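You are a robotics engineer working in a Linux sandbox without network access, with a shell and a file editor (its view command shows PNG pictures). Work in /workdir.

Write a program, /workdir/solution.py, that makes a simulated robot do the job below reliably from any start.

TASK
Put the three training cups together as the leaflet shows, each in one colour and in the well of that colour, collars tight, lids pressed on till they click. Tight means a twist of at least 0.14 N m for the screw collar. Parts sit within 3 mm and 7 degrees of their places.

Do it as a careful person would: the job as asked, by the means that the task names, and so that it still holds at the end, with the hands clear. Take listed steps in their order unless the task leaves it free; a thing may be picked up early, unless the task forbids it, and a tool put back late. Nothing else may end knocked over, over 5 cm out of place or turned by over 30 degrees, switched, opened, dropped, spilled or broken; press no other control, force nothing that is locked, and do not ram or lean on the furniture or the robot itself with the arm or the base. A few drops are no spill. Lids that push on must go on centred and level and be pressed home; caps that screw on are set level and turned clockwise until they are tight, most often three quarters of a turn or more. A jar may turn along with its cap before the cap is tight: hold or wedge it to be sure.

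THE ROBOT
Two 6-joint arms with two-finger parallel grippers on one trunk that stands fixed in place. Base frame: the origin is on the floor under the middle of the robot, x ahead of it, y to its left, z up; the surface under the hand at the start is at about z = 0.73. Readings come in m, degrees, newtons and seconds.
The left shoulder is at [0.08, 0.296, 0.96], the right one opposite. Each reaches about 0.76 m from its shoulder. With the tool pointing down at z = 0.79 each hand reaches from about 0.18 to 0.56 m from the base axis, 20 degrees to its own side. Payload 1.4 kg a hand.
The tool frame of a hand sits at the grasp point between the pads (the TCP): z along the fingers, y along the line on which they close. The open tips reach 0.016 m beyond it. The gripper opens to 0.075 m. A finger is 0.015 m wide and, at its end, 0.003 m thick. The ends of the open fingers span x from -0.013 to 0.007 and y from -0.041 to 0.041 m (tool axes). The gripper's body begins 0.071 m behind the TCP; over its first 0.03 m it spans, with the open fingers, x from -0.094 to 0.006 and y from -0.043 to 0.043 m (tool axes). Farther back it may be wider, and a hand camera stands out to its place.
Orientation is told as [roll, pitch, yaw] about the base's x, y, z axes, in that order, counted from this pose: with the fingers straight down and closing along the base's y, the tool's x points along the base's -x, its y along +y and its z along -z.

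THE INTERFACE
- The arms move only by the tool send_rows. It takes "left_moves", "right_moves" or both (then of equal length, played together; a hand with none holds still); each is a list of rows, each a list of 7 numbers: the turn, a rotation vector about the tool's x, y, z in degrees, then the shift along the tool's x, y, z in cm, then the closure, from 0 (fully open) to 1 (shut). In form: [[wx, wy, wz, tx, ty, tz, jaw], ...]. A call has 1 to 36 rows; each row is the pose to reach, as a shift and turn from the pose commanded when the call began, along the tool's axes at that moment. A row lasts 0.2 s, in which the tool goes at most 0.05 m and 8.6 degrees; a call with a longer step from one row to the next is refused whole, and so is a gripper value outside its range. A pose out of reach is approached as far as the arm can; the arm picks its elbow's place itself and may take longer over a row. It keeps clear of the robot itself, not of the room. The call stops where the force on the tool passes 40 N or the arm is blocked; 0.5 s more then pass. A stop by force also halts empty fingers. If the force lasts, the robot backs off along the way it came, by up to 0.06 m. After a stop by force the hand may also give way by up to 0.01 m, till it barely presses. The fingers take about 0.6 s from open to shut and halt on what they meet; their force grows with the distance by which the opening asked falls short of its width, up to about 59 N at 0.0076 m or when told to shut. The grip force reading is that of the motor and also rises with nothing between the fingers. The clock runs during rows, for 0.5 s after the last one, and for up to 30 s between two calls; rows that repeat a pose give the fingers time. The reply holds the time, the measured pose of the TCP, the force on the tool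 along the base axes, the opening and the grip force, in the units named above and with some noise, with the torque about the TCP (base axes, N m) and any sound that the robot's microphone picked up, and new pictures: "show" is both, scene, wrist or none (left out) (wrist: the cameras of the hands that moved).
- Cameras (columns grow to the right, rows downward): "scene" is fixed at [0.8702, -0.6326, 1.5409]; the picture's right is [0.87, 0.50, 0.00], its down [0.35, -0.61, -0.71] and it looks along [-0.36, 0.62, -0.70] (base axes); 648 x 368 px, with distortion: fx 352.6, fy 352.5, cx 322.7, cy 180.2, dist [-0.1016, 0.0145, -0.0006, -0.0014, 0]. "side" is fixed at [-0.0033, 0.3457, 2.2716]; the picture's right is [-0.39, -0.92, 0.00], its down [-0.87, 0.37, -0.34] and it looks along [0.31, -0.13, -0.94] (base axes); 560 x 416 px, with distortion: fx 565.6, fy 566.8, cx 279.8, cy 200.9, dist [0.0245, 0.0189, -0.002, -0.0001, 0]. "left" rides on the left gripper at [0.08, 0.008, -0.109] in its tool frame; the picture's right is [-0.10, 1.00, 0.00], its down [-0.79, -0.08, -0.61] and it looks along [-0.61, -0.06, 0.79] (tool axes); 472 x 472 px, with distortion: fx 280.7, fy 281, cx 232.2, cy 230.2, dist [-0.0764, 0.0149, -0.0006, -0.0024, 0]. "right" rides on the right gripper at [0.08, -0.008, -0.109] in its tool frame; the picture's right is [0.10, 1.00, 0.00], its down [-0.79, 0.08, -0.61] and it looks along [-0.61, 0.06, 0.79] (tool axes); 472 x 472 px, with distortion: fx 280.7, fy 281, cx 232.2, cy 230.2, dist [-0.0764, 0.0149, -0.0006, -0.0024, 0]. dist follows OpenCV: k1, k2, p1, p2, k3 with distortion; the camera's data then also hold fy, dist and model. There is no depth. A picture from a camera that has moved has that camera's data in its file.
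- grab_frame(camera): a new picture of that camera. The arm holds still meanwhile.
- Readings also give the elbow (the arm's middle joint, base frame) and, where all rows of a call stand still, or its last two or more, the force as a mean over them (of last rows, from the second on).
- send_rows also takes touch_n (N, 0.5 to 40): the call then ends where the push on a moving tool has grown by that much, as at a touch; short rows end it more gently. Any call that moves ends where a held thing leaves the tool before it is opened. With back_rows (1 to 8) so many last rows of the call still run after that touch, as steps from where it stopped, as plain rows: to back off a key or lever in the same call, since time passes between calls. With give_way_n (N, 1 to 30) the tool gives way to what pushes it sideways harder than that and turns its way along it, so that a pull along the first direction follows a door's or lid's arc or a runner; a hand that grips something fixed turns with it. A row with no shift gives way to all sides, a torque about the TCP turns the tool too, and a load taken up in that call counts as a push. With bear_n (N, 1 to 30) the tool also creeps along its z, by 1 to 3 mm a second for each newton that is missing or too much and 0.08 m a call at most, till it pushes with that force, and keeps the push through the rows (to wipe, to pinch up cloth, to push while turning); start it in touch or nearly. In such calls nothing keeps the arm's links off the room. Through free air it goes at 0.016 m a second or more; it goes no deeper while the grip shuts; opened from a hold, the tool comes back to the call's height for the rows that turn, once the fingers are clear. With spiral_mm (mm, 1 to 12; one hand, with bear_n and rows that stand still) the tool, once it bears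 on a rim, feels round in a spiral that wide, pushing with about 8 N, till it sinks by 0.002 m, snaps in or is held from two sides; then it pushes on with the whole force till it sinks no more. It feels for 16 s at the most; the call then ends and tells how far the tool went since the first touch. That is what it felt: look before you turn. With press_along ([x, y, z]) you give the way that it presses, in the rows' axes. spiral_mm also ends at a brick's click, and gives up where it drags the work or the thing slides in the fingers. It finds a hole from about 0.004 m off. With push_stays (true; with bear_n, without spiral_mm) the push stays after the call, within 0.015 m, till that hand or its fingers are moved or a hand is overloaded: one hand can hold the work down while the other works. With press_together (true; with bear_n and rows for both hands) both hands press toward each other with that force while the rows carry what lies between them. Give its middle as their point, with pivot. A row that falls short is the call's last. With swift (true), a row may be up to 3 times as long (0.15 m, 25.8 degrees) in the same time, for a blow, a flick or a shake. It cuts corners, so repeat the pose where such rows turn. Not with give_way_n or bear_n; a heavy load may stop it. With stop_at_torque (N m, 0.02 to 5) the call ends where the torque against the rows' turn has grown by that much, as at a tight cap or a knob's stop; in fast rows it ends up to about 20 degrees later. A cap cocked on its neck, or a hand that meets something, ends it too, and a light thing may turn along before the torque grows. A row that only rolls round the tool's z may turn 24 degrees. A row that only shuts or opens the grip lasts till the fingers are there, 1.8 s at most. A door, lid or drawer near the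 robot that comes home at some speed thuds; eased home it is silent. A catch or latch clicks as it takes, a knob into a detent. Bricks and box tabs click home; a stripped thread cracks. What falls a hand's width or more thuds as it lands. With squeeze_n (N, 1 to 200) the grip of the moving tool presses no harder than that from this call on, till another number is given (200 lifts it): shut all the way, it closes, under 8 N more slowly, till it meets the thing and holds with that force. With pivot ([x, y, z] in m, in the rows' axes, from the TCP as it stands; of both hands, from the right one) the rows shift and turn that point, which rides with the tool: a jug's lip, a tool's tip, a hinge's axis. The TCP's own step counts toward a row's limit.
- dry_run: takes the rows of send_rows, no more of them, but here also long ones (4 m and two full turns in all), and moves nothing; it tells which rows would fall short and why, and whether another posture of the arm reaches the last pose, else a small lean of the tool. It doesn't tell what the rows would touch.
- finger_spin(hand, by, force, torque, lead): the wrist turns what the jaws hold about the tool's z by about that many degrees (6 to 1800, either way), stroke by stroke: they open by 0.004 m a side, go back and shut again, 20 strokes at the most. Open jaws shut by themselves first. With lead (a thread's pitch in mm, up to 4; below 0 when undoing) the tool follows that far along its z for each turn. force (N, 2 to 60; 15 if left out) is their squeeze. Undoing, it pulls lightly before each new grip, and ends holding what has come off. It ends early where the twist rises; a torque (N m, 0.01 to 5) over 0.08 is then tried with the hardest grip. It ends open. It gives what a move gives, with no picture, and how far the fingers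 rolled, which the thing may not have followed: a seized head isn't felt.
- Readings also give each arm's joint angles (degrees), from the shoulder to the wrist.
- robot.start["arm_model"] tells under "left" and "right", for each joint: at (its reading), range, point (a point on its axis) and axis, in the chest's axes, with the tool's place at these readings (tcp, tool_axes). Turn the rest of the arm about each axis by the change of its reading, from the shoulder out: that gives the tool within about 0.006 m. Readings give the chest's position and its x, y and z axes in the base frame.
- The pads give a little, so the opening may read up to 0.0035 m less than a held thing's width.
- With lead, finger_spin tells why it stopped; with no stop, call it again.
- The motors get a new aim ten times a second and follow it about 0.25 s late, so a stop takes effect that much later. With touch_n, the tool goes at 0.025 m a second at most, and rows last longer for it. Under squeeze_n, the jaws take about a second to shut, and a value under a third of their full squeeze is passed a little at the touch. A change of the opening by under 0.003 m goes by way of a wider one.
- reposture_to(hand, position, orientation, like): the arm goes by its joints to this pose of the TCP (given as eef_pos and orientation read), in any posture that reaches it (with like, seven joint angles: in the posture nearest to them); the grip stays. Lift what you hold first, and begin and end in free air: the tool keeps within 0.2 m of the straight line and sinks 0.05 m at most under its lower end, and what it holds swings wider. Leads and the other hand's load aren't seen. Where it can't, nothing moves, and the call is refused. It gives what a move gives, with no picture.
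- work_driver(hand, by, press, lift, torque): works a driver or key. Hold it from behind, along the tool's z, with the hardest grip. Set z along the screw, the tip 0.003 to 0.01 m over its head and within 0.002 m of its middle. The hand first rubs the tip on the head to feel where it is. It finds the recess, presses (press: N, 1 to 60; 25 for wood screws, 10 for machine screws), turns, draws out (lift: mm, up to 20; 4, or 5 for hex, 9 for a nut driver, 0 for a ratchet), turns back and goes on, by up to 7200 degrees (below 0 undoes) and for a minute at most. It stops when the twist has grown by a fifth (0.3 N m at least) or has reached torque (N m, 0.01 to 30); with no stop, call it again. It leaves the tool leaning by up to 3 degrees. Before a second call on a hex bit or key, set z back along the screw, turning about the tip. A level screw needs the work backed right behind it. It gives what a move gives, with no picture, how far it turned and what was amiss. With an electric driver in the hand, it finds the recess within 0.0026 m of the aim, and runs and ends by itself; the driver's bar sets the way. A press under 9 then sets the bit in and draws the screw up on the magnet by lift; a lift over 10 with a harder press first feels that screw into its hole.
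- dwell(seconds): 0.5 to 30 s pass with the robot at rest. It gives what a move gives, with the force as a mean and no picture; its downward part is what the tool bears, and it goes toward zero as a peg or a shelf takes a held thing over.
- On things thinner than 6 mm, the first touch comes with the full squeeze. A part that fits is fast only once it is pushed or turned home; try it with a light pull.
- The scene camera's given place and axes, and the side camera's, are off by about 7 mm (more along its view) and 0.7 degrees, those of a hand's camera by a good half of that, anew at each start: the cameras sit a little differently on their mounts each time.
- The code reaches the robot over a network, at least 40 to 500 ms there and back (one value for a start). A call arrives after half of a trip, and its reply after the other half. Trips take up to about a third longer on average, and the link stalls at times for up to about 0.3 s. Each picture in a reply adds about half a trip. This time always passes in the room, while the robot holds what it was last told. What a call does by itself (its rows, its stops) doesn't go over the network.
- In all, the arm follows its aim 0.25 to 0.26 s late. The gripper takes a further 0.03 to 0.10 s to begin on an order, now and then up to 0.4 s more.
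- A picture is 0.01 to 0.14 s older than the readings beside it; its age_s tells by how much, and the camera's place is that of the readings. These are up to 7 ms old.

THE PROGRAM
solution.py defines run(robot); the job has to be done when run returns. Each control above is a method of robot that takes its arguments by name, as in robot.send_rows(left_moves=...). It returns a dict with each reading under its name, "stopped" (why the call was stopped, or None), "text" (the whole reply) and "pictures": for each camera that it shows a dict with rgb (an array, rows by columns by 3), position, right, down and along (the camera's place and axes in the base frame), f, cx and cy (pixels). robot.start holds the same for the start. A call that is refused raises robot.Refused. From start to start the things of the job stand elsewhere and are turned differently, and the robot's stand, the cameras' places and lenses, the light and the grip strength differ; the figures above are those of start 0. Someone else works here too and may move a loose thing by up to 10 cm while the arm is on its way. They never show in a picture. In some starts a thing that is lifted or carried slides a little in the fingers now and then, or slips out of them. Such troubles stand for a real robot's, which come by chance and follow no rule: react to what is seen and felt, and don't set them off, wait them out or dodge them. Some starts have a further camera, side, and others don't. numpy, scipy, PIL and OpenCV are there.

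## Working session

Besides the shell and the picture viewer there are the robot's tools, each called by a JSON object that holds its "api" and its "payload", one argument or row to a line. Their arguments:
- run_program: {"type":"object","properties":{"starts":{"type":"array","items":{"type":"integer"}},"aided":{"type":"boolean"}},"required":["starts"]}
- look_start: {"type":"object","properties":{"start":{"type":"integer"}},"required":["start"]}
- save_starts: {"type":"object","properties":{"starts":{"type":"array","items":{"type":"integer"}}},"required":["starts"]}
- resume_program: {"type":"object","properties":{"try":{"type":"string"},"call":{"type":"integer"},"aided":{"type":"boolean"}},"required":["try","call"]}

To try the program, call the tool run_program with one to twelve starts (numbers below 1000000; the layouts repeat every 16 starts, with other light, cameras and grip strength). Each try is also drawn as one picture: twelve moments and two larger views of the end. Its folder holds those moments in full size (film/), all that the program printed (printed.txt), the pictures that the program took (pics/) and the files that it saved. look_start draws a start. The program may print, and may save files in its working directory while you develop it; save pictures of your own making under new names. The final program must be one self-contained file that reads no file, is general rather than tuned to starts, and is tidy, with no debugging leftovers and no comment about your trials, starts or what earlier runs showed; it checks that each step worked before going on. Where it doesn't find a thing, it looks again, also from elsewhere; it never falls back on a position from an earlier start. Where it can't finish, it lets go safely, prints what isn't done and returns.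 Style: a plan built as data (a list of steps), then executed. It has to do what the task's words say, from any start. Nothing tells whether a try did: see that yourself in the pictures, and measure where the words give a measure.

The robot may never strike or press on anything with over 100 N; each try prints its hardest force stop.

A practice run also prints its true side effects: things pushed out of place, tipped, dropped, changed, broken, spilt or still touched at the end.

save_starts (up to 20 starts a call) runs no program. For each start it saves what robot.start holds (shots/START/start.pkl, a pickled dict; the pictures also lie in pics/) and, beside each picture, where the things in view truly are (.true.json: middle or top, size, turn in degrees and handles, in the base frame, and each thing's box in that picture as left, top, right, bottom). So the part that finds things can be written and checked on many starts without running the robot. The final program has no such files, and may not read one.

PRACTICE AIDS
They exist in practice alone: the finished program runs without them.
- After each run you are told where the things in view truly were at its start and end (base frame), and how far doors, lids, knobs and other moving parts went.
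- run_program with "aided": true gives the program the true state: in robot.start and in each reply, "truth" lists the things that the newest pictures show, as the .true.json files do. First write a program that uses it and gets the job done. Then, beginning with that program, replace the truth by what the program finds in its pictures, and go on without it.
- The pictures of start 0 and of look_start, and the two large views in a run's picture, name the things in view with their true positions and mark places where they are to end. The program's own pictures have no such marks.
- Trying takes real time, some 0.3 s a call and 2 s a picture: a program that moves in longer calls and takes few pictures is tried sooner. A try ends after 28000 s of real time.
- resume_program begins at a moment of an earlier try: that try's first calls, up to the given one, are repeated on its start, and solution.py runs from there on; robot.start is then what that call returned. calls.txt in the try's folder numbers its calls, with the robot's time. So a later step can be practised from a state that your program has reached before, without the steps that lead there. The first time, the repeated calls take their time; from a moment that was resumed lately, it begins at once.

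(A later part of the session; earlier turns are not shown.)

```bash
cd /workdir && cat src/p5_plan.py
```

```text
# ---------------------------------------------------------------- planning

FULL_OPENING = 75 * MM
MAX_STRETCH, FULL_STRETCH = 0.509, 0.513
STANDOFF, LIFT, LET_GO, ROUTE_ROOM = 0.05, 0.02, 0.012, 0.027
LIGHT_PRESS, FIRM_PRESS = 11, 28

# Ways to put a part down between two grasps: tilt, number of directions, cost.
RESTS = {
    "cup": ((0, 1, 4), (90, 8, 5)),
    "ring": ((65, 12, 4), (0, 7, 4.5)),
    "spout": ((0, 1, 4), (20, 6, 5.5)),
    "collar": ((0, 1, 4), (20, 6, 5.5), (90, 8, 12)),
    "lid": ((0, 1, 4), (20, 6, 5.5), (90, 8, 12)),
}

# Where a part may be pinched: a point on a cylinder's axis, that axis, the directions round it,
# the cylinder's width, how far beyond the TCP the pads meet it, the spare opening, and a cost.
Pinch = namedtuple("Pinch", "centre axis headings width pad spare cost")
PINCHES = {
    "cup": [Pinch((0, 0, 64), UP, [0], 52, 4, 23, 0)],
    "ring": [Pinch((0, 0, 2), UP, range(0, 180, 15), 56, 6, 19, 0),
             Pinch((0, 50.3, -21.5), UP, range(0, 360, 15), 8, 8, 16, 1.5),
             Pinch((0, 47.6, -35.5), (0, 0.25, 0.97), range(0, 360, 15), 8, 8, 16, 1.5),
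             Pinch((25, 0, 2), (0, 1, 0), [0, 180], 4, 6, 20, 1.5)],
    "spout": [Pinch((0, 0, 32), UP, [0], 15.5, 9, 26, 0)],
    "collar": [Pinch((0, 0, 13), UP, [0], 52.5, 9, 22, 0), Pinch((0, 0, 15.5), UP, [0], 52.5, 9, 14, 0.6)],
    "lid": [Pinch((0, 0, 16), UP, [0], 50, 9, 25, 0), Pinch((0, 0, 21), UP, [0], 50, 9, 16, 0.5)],
}
Grasp = namedtuple("Grasp", "pose swivel width opening cost blind")
Transfer = namedtuple("Transfer", "side grasp rest cost")


def finger_points(opening, spacing, margin=0.0):
    """Points on the inner and outer faces of both fingers, in the tool's frame."""
    rows, z = [], 16 * MM + margin
    while z > -0.055:
        back = np.interp(z, FINGER[[6, 5, 4], 2], FINGER[[6, 5, 4], 0]) - margin
        thickness = np.interp(z, FINGER[:3, 2], FINGER[:3, 1])
        step = spacing * (1 if z > -0.01 else 2.5)
        for x in np.linspace(back, 6 * MM + margin, int((6 * MM - back) / step) + 2):
            rows += [(x, sign * (opening / 2 + y), z) for sign in (1, -1) for y in (0, thickness)]
        z -= step
    return np.array(rows)


@functools.cache
def hand_points(opening):
    """Points on the fingers, the gripper's body, its camera and the wrist."""
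    return np.concatenate([finger_points(opening, 6 * MM),
                           box_points((-0.094, -0.045, -0.101), (0.006, 0.045, -0.066), 0.025),
                           box_points((0.069, -0.02, -0.12), (0.091, 0.02, -0.098), 0.02),
                           along(np.array([0.01, 0, -0.11]), np.array([0.07, 0, -0.11]), 0.015),
                           *(0.035 * circle(8) + (-0.044, 0, z) for z in (-0.13, -0.17, -0.2))])


def pinch_pose(seat, heading, pitch, pad):
    return seat @ frame(hand_axes(heading, pitch)) @ shift(1.5 * MM, 0, -pad)


def at_pads(turns):
    """The turns of the tool, taken about the point where the pads meet a part."""
    return shift(z=8 * MM) @ turns @ shift(z=-8 * MM)


@functools.cache
def symmetries(kind):
    """Turns that leave a part as it was."""
    return np.array([spin(angle * DEG) for angle in range(0, 360, 180 if kind == "ring" else 15)])


@functools.cache
def grasps(kind):
    """All ways to hold a kind of part, as one Grasp of arrays."""
    rows = []
    for pinch in PINCHES[kind]:
        seat = frame(turn((-math.atan2(pinch.axis[1], pinch.axis[2]), 0, 0)), np.array(pinch.centre) * MM)
        width, opening = pinch.width * MM, (pinch.width + pinch.spare) * MM
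        fingers = np.concatenate([finger_points(gap, 3 * MM, MM) for gap in (width + 4 * MM, opening)])
        for pitch in range(-175, 181, 5):
            for heading in pinch.headings:
                pose = pinch_pose(seat, heading * DEG, pitch * DEG, pinch.pad * MM)
                inside_out = pose[0, 2] > -0.2 if pinch.centre[0] else abs(pitch) > 135
                if kind == "ring" and (inside_out or SHAPES[kind].contains(*carry(pose, fingers).T).any()):
                    continue
                hidden_by_fingers = width < 0.01 and abs(inverse(pose)[1, 3]) < 0.03
                rows.append((pose, pinch.axis @ pose[:3, :3], width, opening,
                             pinch.cost + min(((pitch - 20) / 40) ** 2, 2), hidden_by_fingers))
    return Grasp(*map(np.array, zip(*rows)))


def posture_cost(side, poses):
    """How awkward the tool poses are for the arm; infinite out of its range."""
    q, stretch = joints(side, poses)
    room = np.minimum(q - JOINT_RANGE[:, 0], JOINT_RANGE[:, 1] - q)
    cost = (np.maximum(stretch - 0.47, 0) / 0.035) ** 2 + ((q[..., 4] - math.pi / 2) / 1.2) ** 2 + (q[..., 5] / 2.2) ** 2
    cost = cost + (np.maximum(1 - room.min(-1) / (20 * DEG), 0)) ** 2
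    return np.where((stretch < MAX_STRETCH) & (room.min(-1) > 6 * DEG), cost, np.inf)


class Planner:
    """Collision checks and choices of grasps, places and routes for the world as it stands."""
    FAR = 0.03

    def __init__(self, world, *ignored, foreseen=()):
        self.world = world
        solids = [(part.kind, part.pose) for part in world.loose() if part not in ignored]
        solids += [("peg", pose) for pose in world.pegs()] + list(foreseen)
        clouds = [carry(pose, SHAPES[kind].cloud) for kind, pose in solids]
        self.tree = cKDTree(np.concatenate([np.zeros((1, 3)), *clouds]), balanced_tree=False, compact_nodes=False)
        self.boxes = [((-2, -2, 0), (2, 2, TABLE_Z)), ((-0.3, -0.47, 0), (0.175, 0.47, 0.89))]
        if world.board is not None:
            x, y = world.board[:2, 3]
            self.boxes += [((*BOARD_LOW + (x, y), 0), (*BOARD_HIGH + (x, y), BOARD_Z)),
                           ((x + 0.285, y - 0.25, 0), (2, y + 0.7, 0.81)),
                           ((0, y + 0.475, 0), (x + 0.11, 2, 0.80))]

    def gaps(self, points):
        """Distance of each point from the furniture, and from the parts."""
        fixed = np.full(points.shape[:-1], self.FAR)
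        for low, high in self.boxes:
            near = points[..., 2] < high[2] + self.FAR
            outside = np.maximum(np.maximum(low - points[near], points[near] - high), 0)
            fixed[near] = np.minimum(fixed[near], np.linalg.norm(outside, axis=-1))
        return fixed, np.minimum(self.tree.query(points, distance_upper_bound=self.FAR)[0], self.FAR)

    def clearance(self, poses, points):
        return np.minimum(*self.gaps(carry(poses, points))).min(-1)

    def posture(self, side, poses):
        return posture_cost(side, self.world.nominal(side, poses))

    def hold_cost(self, side, poses, opening, rise):
        """Cost of having the hand at each pose, coming along its fingers and leaving `rise` upward."""
        backed = poses @ shift(z=-STANDOFF)
        cost = self.posture(side, poses) + 0.2 * (self.posture(side, backed) + self.posture(side, shift(z=rise) @ poses))
        points = hand_points(round(opening, 3))
        tips = np.where(points[:, 2] > 0, 6 * MM, 0)
        for stops, stride in ((poses, 23), (poses, 1), (poses @ shift(z=-STANDOFF / 2), 3), (backed, 3)):
            live = np.isfinite(cost)
            fixed, loose = self.gaps(carry(stops[live], points[::stride]))
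            room = np.minimum(fixed + tips[::stride], loose + tips[::stride] / 2).min(-1)
            blocked = (np.minimum(fixed, loose).min(-1) < 1.5 * MM) | (room < 5 * MM)
            cost[live] += np.where(blocked, np.inf, (stride == 1) * 4 * np.maximum(1 - room / 0.016, 0) ** 2)
        return cost

    def grasp_costs(self, kind, pose, rise, wanted=True, letting_go=False):
        """Costs of the wanted grasps of a part at the pose, by arm, grasp and symmetry."""
        options = grasps(kind)
        openings = options.width + LET_GO if letting_go else options.opening
        costs = np.full((len(SIDES), len(openings), len(symmetries(kind))), np.inf)
        for opening in np.unique(openings):
            some = (openings == opening) & wanted
            poses = pose @ symmetries(kind) @ options.pose[some, None]
            for table, side in zip(costs, SIDES):
                table[some] = self.hold_cost(side, poses, opening, rise) + options.cost[some, None] / 2
        return costs

    def free_spots(self, kind):
        """Level places with room for a part, the handiest first."""
        spots, radius = [], min(SHAPES[kind].radius, 0.06)
        for x in np.arange(0.27, 0.6, 0.02):
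            for y in np.arange(-0.45, 0.46, 0.03):
                ground = self.world.ground(np.array([x, y, 0]), radius + 5 * MM)
                if ground and self.world.in_work_area(np.array([x, y, 0])):
                    room = min(self.tree.query((x, y, ground + 0.015))[0] - radius, 0.06)
                    if room > 0.02:
                        spots.append((abs(x - 0.36) / 0.15 + abs(y) / 0.5 - room / 0.03, np.array([x, y, ground])))
        chosen = []
        for _, spot in sorted(spots, key=lambda entry: entry[0]):
            if len(chosen) < 4 and all(np.linalg.norm(spot - other) > 0.11 for other in chosen):
                chosen.append(spot)
        return chosen

    def rests(self, kind, spot, ways=None, extra=0):
        """(pose, cost) of the ways to put a part down at a spot between two grasps."""
        return [(resting(kind, tilt * DEG, 2 * math.pi * i / count, spot[2], *spot[:2]), cost + extra)
                for tilt, count, cost in ways or RESTS[kind] for i in range(count)]

    def can_take(self, kind, pose):
        return np.isfinite(self.grasp_costs(kind, pose, LIFT).min())

    def transfer(self, part, goals, rise, direct=True):
        """The first move of the cheapest way to one of the (pose, cost) goals, by way of rests if need be."""
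        kind = part.kind
        taking = self.grasp_costs(kind, part.pose, LIFT)
        start = taking.min(2)
        usable = np.isfinite(start).any(0)
        if not usable.any():
            return None

        def tables(wanted):
            return [(pose, cost, self.grasp_costs(kind, pose, rise, wanted, True).min(2) + 7 * grasps(kind).blind)
                    for pose, cost in goals]

        def totals(places):
            costs = np.array([start + table + cost for _, cost, table in places])
            costs[:len(goals)] += 0 if direct else np.inf
            return costs

        places = tables(usable)
        if not direct or totals(places).min() > 6:
            ends, rests = tables(True), []
            useful = usable | np.isfinite([table for _, _, table in ends]).any((0, 1))
            spots = self.free_spots(kind)
            for wanted, spot in [(useful, spot) for spot in spots] + [(True, spot) for spot in spots[:2]]:
                rests += [(pose, cost, self.grasp_costs(kind, pose, LIFT, wanted).min(2))
                          for pose, cost in self.rests(kind, spot)]
                for _ in range(3):
                    onward = np.min([table + cost for _, cost, table in places[len(ends):] + ends], 0)
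                    places = ends + [(pose, cost + (table + onward).min(), table) for pose, cost, table in rests]
                if totals(places).min() < (13 if wanted is useful else np.inf):
                    break
        costs = totals(places)
        if not np.isfinite(costs.min()):
            return None
        place, arm, key = np.unravel_index(costs.argmin(), costs.shape)
        grasp = Grasp(*(column[key] for column in grasps(kind)))
        grasp = grasp._replace(pose=symmetries(kind)[taking[arm, key].argmin()] @ grasp.pose)
        return Transfer(list(SIDES)[arm], grasp, places[place][0] if place >= len(goals) else None, costs.min())

    def slanted(self, part, count=50000):
        """For a part in a tight or far place: a pinch that is askew on it, to which it turns as the fingers close."""
        options, turns, chance = grasps(part.kind), symmetries(part.kind), np.random.default_rng(0)
        for slant in (12, 12, 25, 25, *[35] * 8):
            keys = chance.integers(len(options.cost), size=count)
            round_axis, across, askew = chance.uniform(-DEG, DEG, (3, count, 1))
            swivels, twists = options.swivel[keys], np.tile(np.eye(4), (count, 1, 1))
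            twists[:, :3, :3] = Rotation.from_rotvec(8 * round_axis * swivels + 3 * across * (0, 1, 0)
                                                     + slant * askew * cross(swivels, (0, 1, 0))).as_matrix()
            poses = turns[chance.integers(len(turns), size=count)] @ options.pose[keys] @ at_pads(twists)
            costs = np.zeros((len(SIDES), count))
            for opening in np.unique(options.opening):
                some = options.opening[keys] == opening
                costs[:, some] = [self.hold_cost(side, part.pose @ poses[some], opening, LIFT) for side in SIDES]
            costs += slant * np.abs(askew.T) / (15 * DEG)
            for i in np.argsort(costs.min(0))[:np.isfinite(costs).any(0).sum()]:
                grasp = Grasp(*(column[keys[i]] for column in options))._replace(pose=poses[i], swivel=swivels[i] @ twists[i, :3, :3])
                if not part.shape.contains(*carry(poses[i], finger_points(grasp.opening, 3 * MM, MM)).T).any():
                    return Transfer(list(SIDES)[costs[:, i].argmin()], grasp, None, costs[:, i].min())
        raise Trouble(f"there is no way to take the {part} from where it lies")

    def placing(self, places, opening, rise):
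        """Of the (pose, cost) places for the held part, the handiest one as it now sits in the fingers."""
        world = self.world
        poses = np.array([pose @ symmetries(world.held.kind) for pose, _ in places])
        costs = self.hold_cost(world.hold.side, poses @ inverse(world.grip), opening, rise)
        costs += np.array([cost for _, cost in places])[:, None]
        return poses[np.unravel_index(costs.argmin(), costs.shape)] if np.isfinite(costs.min()) else None

    def stroke(self, seat, length):
        """Arm, pitch, first and last heading of the best clockwise stroke of at most `length` round an upright part."""
        headings, options = np.arange(150, -151, -10) * DEG, []
        for side in SIDES:
            for pitch in np.arange(5, 46, 5) * DEG:
                poses = np.array([pinch_pose(seat, heading, pitch, 9 * MM) for heading in headings])
                costs = self.hold_cost(side, poses, FULL_OPENING, 0)
                costs += 0.5 * self.posture(side, np.array([pressing(side, pose, FIRM_PRESS) for pose in poses]))
                for steps in range(min(length, 50) // 10, length // 10 + 1):
                    worst = np.lib.stride_tricks.sliding_window_view(costs, steps + 1).max(1)
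                    first = worst.argmin()
                    options.append((worst[first] - 0.3 * steps + ((pitch - 15 * DEG) / (20 * DEG)) ** 2,
                                    side, pitch, headings[first], headings[first + steps]))
        cost, *best = min(options)
        if not np.isfinite(cost):
            raise Trouble("neither hand can work on this cup")
        return best

    def vantage(self, side, point, distance, swing):
        """A tool pose that shows the point in the clear part of the hand's picture, or None."""
        bearing = math.atan2(*(point - shoulder(side))[1::-1]) + swing
        for away in distance + np.arange(0, 0.1, 0.03):
            for pitch in np.arange(10, 56, 5) * DEG:
                pose = frame(hand_axes(bearing, pitch), point) @ shift(0.31 * away - 0.08, 0, 0.109 - 0.95 * away)
                if self.posture(side, pose) < 1.5 and self.clearance(pose, hand_points(FULL_OPENING)) > 0.025:
                    return pose
        return None

    def route(self, side, start, goal, points):
        """Closely spaced commands from one to another, as low as keeps the tool's `points` clear."""
        def clearance(commands):
            return self.clearance(np.array([self.world.true_pose(side, pose) for pose in commands]), points)

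        ends, best = np.minimum(clearance([start, goal]) - 2 * MM, ROUTE_ROOM), None
        for level in [0, *np.arange(max(start[2, 3], goal[2, 3]) + 0.01, 1.1, 0.025)]:
            up, down = raised(side, start, level), raised(side, goal, level)
            path = np.array([start, *straight(start, up), *joint_path(side, up, down), *straight(down, goal)])
            path[1:-1] = [within_reach(side, pose) for pose in path[1:-1]]
            need = np.min([end + 0.15 * np.linalg.norm(path[:, :3, 3] - pose[:3, 3], axis=1)
                           for end, pose in zip(ends, (start, goal))], 0)
            spare = (clearance(path) - np.minimum(need, ROUTE_ROOM)).min()
            if best is None or spare > best[0] + MM:
                best = spare, path
            if spare >= 0:
                break
        return best[1]


def straight(start, goal):
    step = offset(goal, start)
    count = math.ceil(max(np.linalg.norm(step[:3]) / 0.012, np.linalg.norm(step[3:]) / (3 * DEG), 1))
    return [nudge(start, step * (i + 1) / count) for i in range(count)]


def joint_path(side, start, goal):
    first, last = joints(side, start)[0], joints(side, goal)[0]
    count = math.ceil(max(np.linalg.norm(last - first) / (2.5 * DEG), 1))
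    return [chain(side, first + (last - first) * (i + 1) / count)[0] for i in range(count)]


def pressing(side, pose, force):
    """The command that makes the soft joints press down with the force while the tool stays at the pose."""
    return chain(side, joints(side, pose)[0] - force * jacobian(side, pose)[0][2] / JOINT_STIFFNESS)[0]


def within_reach(side, pose):
    """The pose drawn in toward the shoulder and turned as far as the arm's length and joints ask."""
    inward = unit((shoulder(side) - pose[:3, 3]) * (1, 1, 0))
    for _ in range(200):
        q, stretch = joints(side, pose)
        if stretch < FULL_STRETCH:
            break
        pose = shift(*MM * inward) @ pose
    allowed = np.clip(q, JOINT_RANGE[:, 0] + 3 * DEG, JOINT_RANGE[:, 1] - 3 * DEG)
    return pose if (allowed == q).all() else chain(side, allowed)[0]


def raised(side, pose, level):
    return within_reach(side, shift(z=max(level - pose[2, 3], 0)) @ pose)
```

```bash
cd /workdir && sed -n 1,340p src/p6_exec.py
```

```text
# ---------------------------------------------------------------- one arm

MAX_ROWS = 36
DITHER = np.array([0.6, 1.4, -1.2, 1.0, 0.9, 0.8]) * DEG
USUAL_LAG = np.array([0, -0.1, -0.2, -0.2, 0, 0]) * DEG
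FULL_SQUEEZE = 200


def paced(path, reach, swing):
    """Rows along a path, each at most `reach` and `swing` long, that start and end gently."""
    steps = [offset(b, a) for a, b in zip(path, path[1:])]
    marks = np.cumsum([0] + [max(np.linalg.norm(step[:3]) / reach, np.linalg.norm(step[3:]) / swing, 1e-6)
                             for step in steps])
    counts = np.arange(math.ceil(marks[-1]) + 3) + 1
    speeds = np.minimum(np.minimum(counts, counts[::-1]), 3)
    places = np.interp(marks[-1] * np.cumsum(speeds) / speeds.sum(), marks, np.arange(len(path)))
    return [nudge(path[i], (place - i) * steps[i]) for place in places for i in [min(int(place), len(steps) - 1)]]


class Arm:
    """Moves one hand. Poses are true ones; commands are in the terms of the arm's readings."""

    def __init__(self, robot, world, side):
        self.robot, self.world, self.side = robot, world, side
        self.reply = robot.start
        self.command, self.opening = self.reading, FULL_OPENING
        self.lag = USUAL_LAG.copy()
        self.parked = self.adrift = False

    @property
    def reading(self):
        return tool_reading(self.reply, self.side)

    @property
    def pose(self):
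        return self.world.true_pose(self.side, self.reading)

    @property
    def width(self):
        return self.reply[self.side + "_gripper_width"]

    @property
    def held(self):
        return self.world.held if self.world.held and self.world.hold.side == self.side else None

    def send(self, commands, **options):
        """Run through the commands; gives the reason if a stop ended that early."""
        self.parked = False
        while len(commands):
            rows = []
            for step in inverse(self.command) @ np.array(commands[:MAX_ROWS]):
                rotation = turn_vector(step[:3, :3]) / DEG
                if np.linalg.norm(rotation) > 150:
                    break
                rows.append([*rotation.tolist(), *(100 * step[:3, 3]).tolist(), float(1 - self.opening / FULL_OPENING)])
            self.reply = self.robot.send_rows(**{self.side + "_moves": rows}, **options)
            stop = self.reply["stopped"] or ("out of reach" in self.reply["text"] and "a pose was out of reach")
            self.command, commands = self.reading if stop else commands[len(rows) - 1], commands[len(rows):]
            self.adrift |= bool(stop)
            part = self.held
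            if part and (self.width < 1.5 * MM or self.reply[self.side + "_grip_force"] < 4):
                part.pose = self.pose @ self.world.grip
                self.world.lose(part)
                raise Trouble(f"the {part} slipped out of the fingers")
            if stop:
                return stop
        return None

    def move(self, commands):
        stop = self.send(commands)
        if stop:
            raise Trouble(f"the {self.side} arm did not get through: {stop}")

    def regain(self):
        """After a stop the command is only roughly known: set it anew, in free air."""
        if self.adrift:
            command = within_reach(self.side, self.command)
            angles = Rotation.from_matrix(command[:3, :3] @ POINTING_DOWN).as_euler("xyz", degrees=True)
            with contextlib.suppress(self.robot.Refused):
                self.reply = self.robot.reposture_to(hand=self.side, position=command[:3, 3].tolist(), orientation=angles.tolist(),
                                                     like=list(self.reply[self.side + "_joint angles"]))
                self.command, self.adrift = command, bool(self.reply["stopped"])

    def command_for(self, pose):
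        reading = within_reach(self.side, self.world.reading_for(self.side, pose))
        return chain(self.side, joints(self.side, reading)[0] + self.lag)[0]

    def travel(self, pose):
        """Go to the pose through free air."""
        self.regain()
        points = hand_points(round(self.width, 3))
        if self.held:
            points = np.r_[points, carry(self.world.grip, self.held.shape.cloud[::5])]
        path = Planner(self.world).route(self.side, self.command, self.command_for(pose), points)
        self.move([*paced(path, 0.025 if self.held else 0.04, 7.5 * DEG), path[-1]])
        self.regain()

    def glide(self, pose):
        self.move(paced([self.command, self.command_for(pose)], 0.012, 4 * DEG))

    def creep(self, *poses, pace=7 * MM, free=True):
        """Go slowly through the poses, shaking the joints a little so that friction does not hold them back."""
        corners = [self.command, *map(self.command_for, poses)]
        rows = [row for leg in zip(corners, corners[1:]) for row in paced(leg, pace, 2.5 * DEG)]
        path = joints(self.side, np.array(rows))[0]
        sizes = [1] * (len(path) - 2) + list(np.linspace(1, 0, 7))
        self.move([chain(self.side, path[min(i + 1, len(path) - 1)] + (-1) ** i * size * DITHER)[0]
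                   for i, size in enumerate(sizes)])
        behind = path[-1] - joints(self.side, self.reading)[0]
        if free and not self.adrift and np.abs(behind - self.lag).max() < 1.5 * DEG:
            self.lag += 0.25 * (behind - self.lag)

    def error(self, pose, point=(0, 0, 0)):
        """The step that is left to the pose, at a point of the tool."""
        return offset(pose @ shift(*point), self.pose @ shift(*point))

    def settle(self, pose, tolerance=1.5 * MM):
        """Come to rest at the pose; its height counts half."""
        for _ in range(3):
            if np.linalg.norm(self.error(pose)[:3] * (1, 1, 0.5)) < tolerance:
                return
            self.creep(pose)
        if np.linalg.norm(self.error(pose)[:3]) > 6 * MM:
            raise Trouble(f"something is in the way of the {self.side} hand")

    def view(self):
        self.send([self.command], show="wrist")
        return View(self.reply, self.side)

    def look(self):
        self.world.observe(self.view())

    def open(self, opening):
        opening = min(opening, FULL_OPENING)
        if self.held:
            self.world.held = None
        if opening != self.opening:
            self.opening = opening
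            self.send([self.command] * 2)

    def close(self, squeeze, width):
        """Grip a thing of the given width."""
        self.opening = 0.0
        self.send([self.command] * 2, squeeze_n=squeeze)
        if not -4.5 * MM < self.width - width < 3 * MM:
            raise Trouble(f"the {self.side} hand did not get the grip it meant to")

    def back_off(self):
        """Draw the fingers back along their own length."""
        self.glide(self.pose @ shift(z=-STANDOFF))

    def rise(self, height):
        self.glide(shift(z=height + 4 * MM) @ self.pose)

    def park(self):
        if not self.parked:
            sign = SIDES[self.side]
            self.travel(frame(hand_axes(sign * 45 * DEG, 10 * DEG), (0.28, sign * 0.52, 0.98)))
            self.parked = True


# ---------------------------------------------------------------- the job

# For each part: what it sits on, its height over the cup's bottom when set on, how deep it
# then is in or over its base, how far above that it is clear of everything on the cup, and
# whether it is hooked over (1) or into (-1) its base.
Seat = namedtuple("Seat", "base height entry clear hook")
SEATS = {
    "cup": Seat("holder", 0.0, 19.6 * MM, 20 * MM, -1),
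    "ring": Seat("cup", 80 * MM, 18 * MM, 18 * MM, 1),
    "spout": Seat("cup", 91.8 * MM, 6 * MM, 7 * MM, -1),
    "collar": Seat("cup", 91 * MM, 7 * MM, 39 * MM, 0),
    "lid": Seat("collar", 109.5 * MM, 2 * MM, 21 * MM, 0),
}
# A close fit is begun tipped, the low side hooked over the rim (or into it) first:
# height over the rim, shift toward the low side, tilt.
HOOKING = np.array([(12, 3, 12), (-1.5, 3, 12), (-2.5, -2.5, 12), (-4.5, -2, 5), (-7, 0, 0)]) * (MM, MM, DEG)
HOME_HEIGHTS = {"collar": 84.5 * MM, "lid": 103.5 * MM}
COLLAR_GRIP, LID_GRIP = 99.5 * MM, 124 * MM
SQUEEZE = 15
TRIES_IN_A_ROW, TRIES_IN_ALL = 3, 9
TIGHT_TORQUE = 0.2

SURVEY = {"left": [(0.48, 0.05), (0.64, 0.12), (0.62, 0.36), (0.42, 0.44), (0.36, 0.24)],
          "right": [(0.48, 0.0), (0.66, -0.1), (0.64, -0.33), (0.5, -0.47), (0.38, -0.34), (0.36, -0.12)]}


def clear_height(part):
    """How far a part has to be lifted to be clear of its seat, or of its neighbours on the table."""
    return max(SEATS[part.kind].clear + 0.01, 0.03)


def alike(a, b, distance, angle):
    step = offset(a, b)
    return np.linalg.norm(step[:3]) < distance and np.linalg.norm(step[3:]) < angle


class Job:
    def __init__(self, robot):
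        self.robot, self.world = robot, World()
        self.arms = {side: Arm(robot, self.world, side) for side in SIDES}
        self.chosen = {(part.kind, part.colour): part for part in self.world.parts if part.colour != WHITE}
        self.tries = Counter()

    def arm(self, side):
        """The arm, once the other one is out of its way."""
        for other in self.arms.values():
            if other.side != side:
                other.park()
        return self.arms[side]

    # ------------------------------------------------------------ finding things

    def face(self, side, point, distance=0.3, swing=0.0):
        """Bring the hand's camera to bear on a point; gives the arm, or None if it cannot."""
        pose = Planner(self.world).vantage(side, point, distance, swing)
        if pose is None:
            return None
        arm = self.arm(side)
        arm.travel(pose)
        if not arm.held:
            arm.open(FULL_OPENING)
        return arm

    def look_at(self, point, distance=0.3, swing=0.0):
        for side in sorted(SIDES, key=lambda side: -SIDES[side] * point[1] + 0.08 * self.arms[side].parked):
            arm = self.face(side, point, distance, swing)
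            if arm:
                return arm.look()

    def survey(self):
        """Look over the whole table, with the fingers in the pictures telling how each camera sits."""
        for side, places in SURVEY.items():
            arms = (self.face(side, np.array([*place, BOARD_Z]), 0.32) for place in places)
            views = [arm.view() for arm in arms if arm] + [View(self.robot.start, side)]
            self.world.mounts[side] = steady_mount(views)
            for view in views:
                self.world.observe(view)
        self.search(self.world.holder)
        self.world.surveyed = True
        for part in self.world.missing():
            self.search(part, rounds=1, needed=False)

    def search(self, part, rounds=3, needed=True):
        """Look from more places until the part is found, first where it last was."""
        places = [np.array([*place, BOARD_Z]) for places in SURVEY.values() for place in places]
        if part.last_place is not None:
            near = np.r_[part.last_place[:2], BOARD_Z]
            places = sorted([near, *places], key=lambda place: np.linalg.norm(place - near))
        for distance, swing in ((0.29, 25 * DEG), (0.26, -25 * DEG), (0.22, 0))[:rounds]:
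            for place in places:
                if part.pose is None:
                    self.look_at(place, distance, swing)
        if part.pose is None and needed:
            raise Trouble(f"the {part} is nowhere to be seen")

    # ------------------------------------------------------------ seats

    def base(self, kind, colour):
        return self.world.holder if kind == "cup" else self.chosen[SEATS[kind].base, colour]

    def seat(self, kind, colour):
        """Where the part rests when it is set on; a ring's handles then lie across the holder."""
        world, base = self.world, self.base(kind, colour)
        self.search(base)
        if kind == "cup":
            return world.well(colour)
        height = self.chosen["cup", colour].pose[2, 3] + SEATS[kind].height
        over = base.pose[:3, 3] + base.pose[:3, 2] * (height - base.pose[2, 3])
        return shift(*over) @ spin(heading_of(world.holder.pose if world.holder.pose is not None else world.board) + math.pi / 2)

    def sits(self, part, colour):
        """Whether the part is level and at its seat."""
        gap = part.pose[:3, 3] - self.seat(part.kind, colour)[:3, 3]
        play = 4 * MM if part.kind in ("spout", "lid") else 3 * MM
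        return (np.linalg.norm(gap[:2]) < play and -8 * MM * (part.kind in HOME_HEIGHTS) - 2.5 * MM < gap[2] < 2.5 * MM
                and tilt_of(part.pose) < 6 * DEG)

    def skew(self, colour):
        """How far the ring's handles are turned from lying across the holder."""
        return wrapped(heading_of(self.chosen["ring", colour].pose) - heading_of(self.seat("ring", colour)), math.pi)

    def note_fitted(self, part, colour):
        """A part that sits is level, and as near the middle of its base as its play allows."""
        seat = self.seat(part.kind, colour)
        home = part.kind in HOME_HEIGHTS
        pose = shift(*seat[:2, 3], part.pose[2, 3] if home else seat[2, 3]) @ spin(heading_of(part.pose))
        play = 1.2 * MM if part.kind == "spout" else 0.6 * MM
        self.world.attach(part, self.base(part.kind, colour), pose, spread(play, MM if home else 0.3 * MM, 0.3 * DEG, 2 * DEG))
        part.fitted = True

    def disturb(self, colour):
        """Work on a cup may shift it in its well, and the holder on the board."""
        world = self.world
        fitted = [part for part in world.loose() if part.fitted or part is world.holder]
        world.jostle(fitted, spread(0.5 * MM, 0, 0, 0.2 * DEG))
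        world.jostle([part for (_, tint), part in self.chosen.items() if tint == colour and part in fitted],
                     spread(0.5 * MM, 0, 0.1 * DEG, 0))

    def goals(self, kind, colour):
        """(pose, cost) of the ways to set a part on; a ring may have to be turned in a second go."""
        seat = self.world.well(colour) @ shift(z=SEATS[kind].height) @ spin(math.pi / 2)
        if kind != "ring":
            return [(seat, 0)]
        return [(seat @ spin(angle * DEG), abs(angle) / 30 if abs(angle) < 20 else 4)
                for angle in sorted(range(-90, 90, 15), key=abs)]

    # ------------------------------------------------------------ moving parts

    def pick(self, part, side, grasp):
        """Take the part, unless a close look shows that it is not where it was thought to be."""
        arm, planned = self.arm(side), part.pose @ grasp.pose
        arm.open(grasp.opening)
        arm.travel(planned @ shift(z=-STANDOFF))
        arm.look()
        if not part.seen:
            self.world.lose(part)
        if not part.seen or not alike(part.pose @ grasp.pose, planned, 8 * MM, 10 * DEG):
            return
        hand = part.pose @ grasp.pose
        arm.creep(hand @ shift(z=-STANDOFF), hand)
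        arm.settle(hand)
        arm.close(SQUEEZE, grasp.width)
        slip = offset(inverse(arm.pose) @ hand, np.eye(4))
        square = frame(turn(math.asin(grasp.swivel[1]) * unit(cross((0, 1, 0), grasp.swivel))))
        grip = shift(slip[0], 0, slip[2]) @ at_pads(square) @ inverse(grasp.pose)
        self.world.take(part, Hold(side, grip, square[:3, :3] @ grasp.swivel, grasp.width, part.pose))
        arm.rise(clear_height(part))
        arm.look()

    def line_up(self, arm, place, tolerance):
        """Bring the held part to `place()` by sight."""
        part = arm.held
        for _ in range(3):
            arm.creep(place() @ inverse(self.world.grip))
            arm.look()
            if part.seen and np.linalg.norm(offset(place(), part.pose)[:2]) < tolerance:
                return
```

```bash
cd /workdir && sed -n 341,700p src/p6_exec.py
```

```text
        if not part.seen:
            raise Trouble(f"the {part} is not to be seen in the fingers")

    def insert(self, arm, base, target):
        """Lower the held part onto `target()`, its seat on the base."""
        world, part = self.world, arm.held
        seat = SEATS[part.kind]

        def hand(place):
            return place @ inverse(world.grip)

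        def above(height, ahead=0.0):
            return shift(x=ahead, z=height) @ target()

        def way(low_side, ahead):
            """The poses from just over the rim to well inside it."""
            if not low_side:
                return [above(height, ahead) for height in (seat.entry + 7 * MM, max(seat.entry - 7 * MM, -MM))]
            return [nudge(above(seat.entry + height, ahead), np.array([0, seat.hook * aside, 0, -tilt, 0, 0]) * low_side)
                    for height, aside, tilt in HOOKING]

        def sinks(*places):
            arm.creep(*map(hand, places), pace=2.5 * MM, free=False)
            return (arm.pose @ world.grip)[2, 3] - places[-1][2, 3] < 4 * MM

        planner = Planner(world, part, base)
        costs = {low_side: planner.hold_cost(arm.side, hand(way(low_side, 0)[2])[None], arm.width, 0.01)[0]
                 for low_side in (1, -1) if seat.hook}
        low_sides = [low_side for low_side in sorted(costs, key=costs.get) if np.isfinite(costs[low_side])] or [0]
        arm.travel(hand(shift(z=seat.clear - seat.entry + 0.014) @ way(low_sides[0], 0)[0]))
        arm.look()
        if seat.clear > seat.entry + 0.01:
            self.line_up(arm, lambda: above(seat.clear + 7 * MM), 3 * MM)
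        for ahead, low_side in zip((0, -1.5 * MM, 1.5 * MM, 0), low_sides * 4):
            self.line_up(arm, lambda: way(low_side, ahead)[0], 1.8 * MM)
            if sinks(*way(low_side, ahead)[1:]) and (seat.entry < 0.01 or sinks(above(-MM))):
                return
            arm.creep(hand(above(seat.entry + 9 * MM)))
            world.jostle([base], spread(0.7 * MM, 0, 0, 0))
        raise Trouble(f"the {part} would not go on")

    def let_go(self, arm):
        arm.open(arm.width + LET_GO + 2 * MM)
        arm.back_off()

    def put_down(self, arm, place):
        """Put the held part on the table, to take it again with another grasp."""
        part = arm.held
        arm.travel(shift(z=LIFT) @ place @ inverse(self.world.grip))
        arm.look()
        arm.creep(shift(z=-MM) @ place @ inverse(self.world.grip), free=False)
        pose = arm.pose @ self.world.grip
        self.let_go(arm)
        self.world.put(part, *self.world.at_rest(part.kind, pose))
        arm.look()

    def set_on(self, arm, colour, place):
        """Set the held part on its seat and look whether it sits."""
        part = arm.held
        turned = spin(heading_of(place) - heading_of(self.seat(part.kind, colour)))

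        def target():
            return self.seat(part.kind, colour) @ turned

        self.insert(arm, self.base(part.kind, colour), target)
        self.let_go(arm)
        self.disturb(colour)
        self.world.attach(part, self.base(part.kind, colour), target(), spread(1.5 * MM, 1.5 * MM, 2 * DEG, 5 * DEG))
        arm.look()

    def deliver(self, arm, colour, rest):
        """Bring the held part to the rest that was planned, or else to its seat if the grasp allows that."""
        part, place = arm.held, None
        planner = Planner(self.world, part)
        if rest is not None:
            place = planner.placing([(rest, 0)], arm.width + LET_GO, LIFT)
        elif colour is not None:
            place = planner.placing(self.goals(part.kind, colour), arm.width + LET_GO, clear_height(part))
        if place is None:
            self.put_aside(arm)
        elif rest is None:
            self.set_on(arm, colour, place)
        else:
            self.put_down(arm, place)

    def put_aside(self, arm):
        """Put the held part down anywhere: in one of its usual lies, or else as it lay before."""
        planner, part = Planner(self.world, arm.held), arm.held
        lies = [(tilt, 12, 0 if usual else 6) for tilt, _, _, usual in LIES[part.kind]]
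        for spot in planner.free_spots(part.kind):
            places = planner.rests(part.kind, spot) + planner.rests(part.kind, spot, lies, 12)
            place = planner.placing(places, arm.width + LET_GO, LIFT)
            if place is not None:
                return self.put_down(arm, place)
        self.put_down(arm, self.world.hold.taken_from)

    def in_the_way(self, part):
        """A loose neighbour that keeps the hands from the part and can itself be taken, or None."""
        world = self.world
        for other in sorted(world.loose(), key=lambda other: np.linalg.norm(other.middle - part.middle))[1:5]:
            if (other is not world.holder and not other.fitted and Planner(world, part, other).can_take(part.kind, part.pose)
                    and Planner(world, other).can_take(other.kind, other.pose)):
                return other
        return None

    def advance(self, part, colour=None):
        """Make one move toward getting the part onto the cup of a colour, or else to a handy place."""
        self.search(self.world.holder)
        planner = Planner(self.world, part)
        goals = self.goals(part.kind, YELLOW if colour is None else colour)
        transfer = planner.transfer(part, goals, clear_height(part), direct=colour is not None)
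        blocker = not transfer and not planner.can_take(part.kind, part.pose) and self.in_the_way(part)
        if blocker:
            return self.advance(blocker)
        side, grasp, rest, _ = transfer or planner.slanted(part)
        self.pick(part, side, grasp)
        if part is self.world.held:
            self.deliver(self.arms[side], colour, rest)

    def shut_in(self, part):
        """Whether the part, as it lies or as it may tip over, is out of the hands' reach beside finished cups."""
        world, poses = self.world, [part.pose]
        gone = [other for other in world.loose() if other.kind in ASSEMBLY[:ASSEMBLY.index(part.kind)]]
        cups = [(kind, self.goals(kind, colour)[0][0]) for kind in ("cup", "ring", "lid") for colour in (TEAL, YELLOW, PINK)]
        on_peg = any(np.linalg.norm((peg - part.pose)[:2, 3]) < 0.015 for peg in world.pegs())
        if part.kind == "ring" and tilt_of(part.pose) < 20 * DEG and not on_peg:
            poses += [part.pose @ shift(z=-0.051) @ frame(turn((0, tilt * DEG, 0))) @ shift(z=0.051) for tilt in (65, -65)]
        planner = Planner(world, part, *gone, foreseen=cups)
        return not all(planner.can_take(part.kind, pose) for pose in poses)

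    def empty_hands(self):
        for arm in self.arms.values():
            if arm.held:
                self.put_aside(arm)

    def choose_spout(self, colour):
        """The spout for a cup: one that is already on it, or else the nearest that is free."""
        seat = self.seat("spout", colour)[:3, 3]
        free = [part for part in self.world.parts if part.kind == "spout" and not part.fitted]
        self.chosen["spout", colour] = min(free, key=lambda part: np.inf if part.pose is None else
                                           np.linalg.norm(part.middle - seat))

    # ------------------------------------------------------------ the steps

    def make_room(self):
        """Move the parts that would be shut in to handy places while the holder is still empty."""
        for part in self.world.parts:
            for _ in range(3):
                if part.kind in ASSEMBLY[1:] and part.pose is not None and self.shut_in(part):
                    try:
                        self.advance(part)
                    except Trouble:
                        self.recover()

    def fit(self, kind, colour):
        """Get a part to its seat."""
        for _ in range(8):
            if kind == "spout":
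                self.choose_spout(colour)
            part = self.chosen[kind, colour]
            self.search(part)
            if part.seen and self.sits(part, colour) and (kind != "ring" or abs(self.skew(colour)) < 22 * DEG):
                return self.note_fitted(part, colour)
            self.advance(part, colour)
        raise Trouble(f"the {part} does not come to sit")

    def reach_round(self, part, colour, height, stroke):
        """Bring the open fingers round a part on its cup; gives the arm and its poses along a clockwise stroke."""
        def seat():
            return shift(*part.pose[:2, 3], self.chosen["cup", colour].pose[2, 3] + height)

        side, pitch, first, last = Planner(self.world, part).stroke(seat(), stroke)

        def hand(share):
            return pinch_pose(seat(), first + share * (last - first), pitch, 9 * MM)

        arm = self.arm(side)
        arm.open(FULL_OPENING)
        arm.travel(hand(0) @ shift(z=-STANDOFF))
        arm.look()
        if not (part.seen and self.sits(part, colour)):
            raise Trouble(f"the {part} no longer sits on its cup")
        arm.creep(hand(0) @ shift(z=-STANDOFF), hand(0))
        return arm, hand, first - last

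    def twist(self, arm, hand, start, end, force, **options):
        """Grip, press down with the force, turn from one share of the stroke to another and let go."""
        shares = np.linspace(start, end, 41)
        arm.settle(hand(start))
        arm.close(FULL_SQUEEZE, PINCHES["collar"][0].width * MM)
        path = [pressing(arm.side, arm.command_for(hand(share)), force) for share in shares]
        arm.move(paced([arm.command, path[0]], 0.015, 7 * DEG))
        stop = arm.send(paced(path, 0.03, 7 * DEG), **options)
        if not stop:
            arm.move(paced([arm.command, arm.command_for(hand(end))], 0.015, 7 * DEG))
        arm.open(FULL_OPENING)
        return stop

    def swing(self, arm, hand, share, colour):
        """Turn the open fingers round the collar to a share of the stroke, and look."""
        arm.regain()
        shares = np.linspace(0, 1, 41)
        now = min(shares, key=lambda share: np.linalg.norm(arm.error(hand(share))[3:]))
        arm.move(paced([arm.command, *(arm.command_for(hand(s)) for s in np.linspace(now, share, 21))], 0.03, 7.5 * DEG))
        arm.creep(hand(share))
        self.disturb(colour)
        self.world.jostle([self.chosen["collar", colour]], spread(0.2 * MM, MM, 0, 0))
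        self.world.find_heading(self.chosen["ring", colour], arm.view())

    def lack(self, part, colour):
        """How far the part is above where it ends when screwed or pressed home."""
        return part.pose[2, 3] - self.chosen["cup", colour].pose[2, 3] - HOME_HEIGHTS[part.kind]

    def screw(self, colour):
        """Turn the collar until it is down and so tight that the cup, pressed into its well, turns along."""
        world, collar, ring = self.world, self.chosen["collar", colour], self.chosen["ring", colour]
        arm, hand, stroke = self.reach_round(collar, colour, COLLAR_GRIP, 120)
        force, felt = LIGHT_PRESS, False
        for count in range(math.ceil(1500 * DEG / stroke)):
            if count * stroke > 470 * DEG:
                force = FIRM_PRESS
            share = min(40 * DEG / stroke, 1) if felt else 1
            before = heading_of(ring.pose)
            stop = self.twist(arm, hand, 0, share, force, stop_at_torque=3 * TIGHT_TORQUE if felt else TIGHT_TORQUE)
            self.swing(arm, hand, 0, colour)
            along = abs(wrapped(heading_of(ring.pose) - before, math.pi)) > 12 * DEG
            if felt and (along or stop) and self.lack(collar, colour) < 2 * MM:
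                break
            felt = force == FIRM_PRESS and "torque" in str(stop)
            if along or stop:
                force = FIRM_PRESS
        else:
            raise Trouble(f"the {collar} does not come tight")
        self.square_up(arm, hand, stroke, colour)

    def square_up(self, arm, hand, stroke, colour):
        """Turn the whole cup by its collar until the handles lie across the holder, and leave it."""
        for _ in range(6):
            skew = self.skew(colour)
            if abs(skew) < 3 * DEG:
                break
            share = min(abs(skew) / stroke, 1)
            if skew < 0:
                self.swing(arm, hand, share, colour)
            self.twist(arm, hand, *((share, 0) if skew < 0 else (0, share)), 0)
            self.swing(arm, hand, 0, colour)
        arm.back_off()

    def press(self, colour):
        """Press the lid down until it clicks."""
        lid = self.chosen["lid", colour]
        arm, hand, _ = self.reach_round(lid, colour, LID_GRIP, 0)
        arm.settle(hand(0))
        arm.close(40, PINCHES["lid"][0].width * MM)
        rest, clicked = arm.command, False
        for force in (15, 22, 27, 32):
            if not clicked:
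                arm.send(paced([arm.command, pressing(arm.side, rest, force)], 8 * MM, 4 * DEG))
                clicked = "snap" in arm.reply["text"] or "click" in arm.reply["text"]
        arm.move(paced([arm.command, arm.reading], 0.015, 7 * DEG))
        self.let_go(arm)
        self.world.attach(lid, self.base("lid", colour), lid.pose, spread(MM, 5 * MM, 2 * DEG, DEG))
        arm.look()
        if not clicked and self.lack(lid, colour) > 2 * MM:
            raise Trouble(f"the {lid} did not click")

    def check(self, colour):
        """Look the finished cup over, and set its handles straight if they were brushed."""
        ring, collar, lid = (self.chosen[kind, colour] for kind in ("ring", "collar", "lid"))
        self.world.jostle([ring], spread(0, 0, 0, 5 * DEG))
        self.look_at(collar.middle, 0.24)
        if abs(self.skew(colour)) > 4 * DEG:
            self.square_up(*self.reach_round(collar, colour, COLLAR_GRIP, 120), colour)
        if abs(self.skew(colour)) > 6 * DEG or not self.sits(lid, colour):
            raise Trouble(f"the {COLOUR_NAMES[colour]} cup is not as it should be")

    # ------------------------------------------------------------ going through the plan

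    def recover(self):
        """Get the hands empty and clear of whatever they were at."""
        for arm in self.arms.values():
            with contextlib.suppress(Trouble, self.robot.Refused):
                if arm.held:
                    arm.rise(clear_height(arm.held))
                    self.put_aside(arm)
                elif not arm.parked:
                    arm.open(max(arm.opening, arm.width + LET_GO))
                    arm.back_off()

    def attempt(self, step):
        """Do a step, trying anew after a trouble; tells whether it got done."""
        for _ in range(min(TRIES_IN_A_ROW, TRIES_IN_ALL - self.tries[step])):
            self.tries[step] += 1
            try:
                self.empty_hands()
                step.action(self, *step.arguments)
                return True
            except (Trouble, self.robot.Refused) as trouble:
                print(f"{step.text}: {trouble}")
                self.recover()
        return False

    def work_through(self, steps):
        """Do the steps in order, but none on a cup that is held up; gives those that are left."""
        left = []
        for step in steps:
            held_up = step.colour is not None and step.colour in [other.colour for other in left]
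            if held_up or not self.attempt(step):
                left.append(step)
        return left

    def withdraw(self):
        for arm in self.arms.values():
            arm.park()


Step = namedtuple("Step", "text action arguments colour")


def for_each_cup(*stages):
    return [Step(text.format(COLOUR_NAMES[colour]), action, (*arguments, colour), colour)
            for colour in (TEAL, YELLOW, PINK) for text, action, *arguments in stages]


PLAN = [
    [Step("look over the table", Job.survey, (), None), Step("make room round the holder", Job.make_room, (), None)],
    for_each_cup(("stand the {} cup in its well", Job.fit, "cup")),
    for_each_cup(("put the ring on the {} cup", Job.fit, "ring")),
    for_each_cup(("put a spout on the {} cup", Job.fit, "spout")),
    for_each_cup(("set the collar on the {} cup", Job.fit, "collar"), ("screw the {} collar tight", Job.screw)),
    for_each_cup(("set the lid on the {} cup", Job.fit, "lid"), ("press the {} lid till it clicks", Job.press)),
    for_each_cup(("check the {} cup", Job.check)),
    [Step("take the hands away", Job.withdraw, (), None)],
]


def run(robot):
    job, undone = Job(robot), []
    for stage in PLAN:
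        undone = job.work_through(undone + stage)
    for step in undone:
        print("Not done:", step.text)
```

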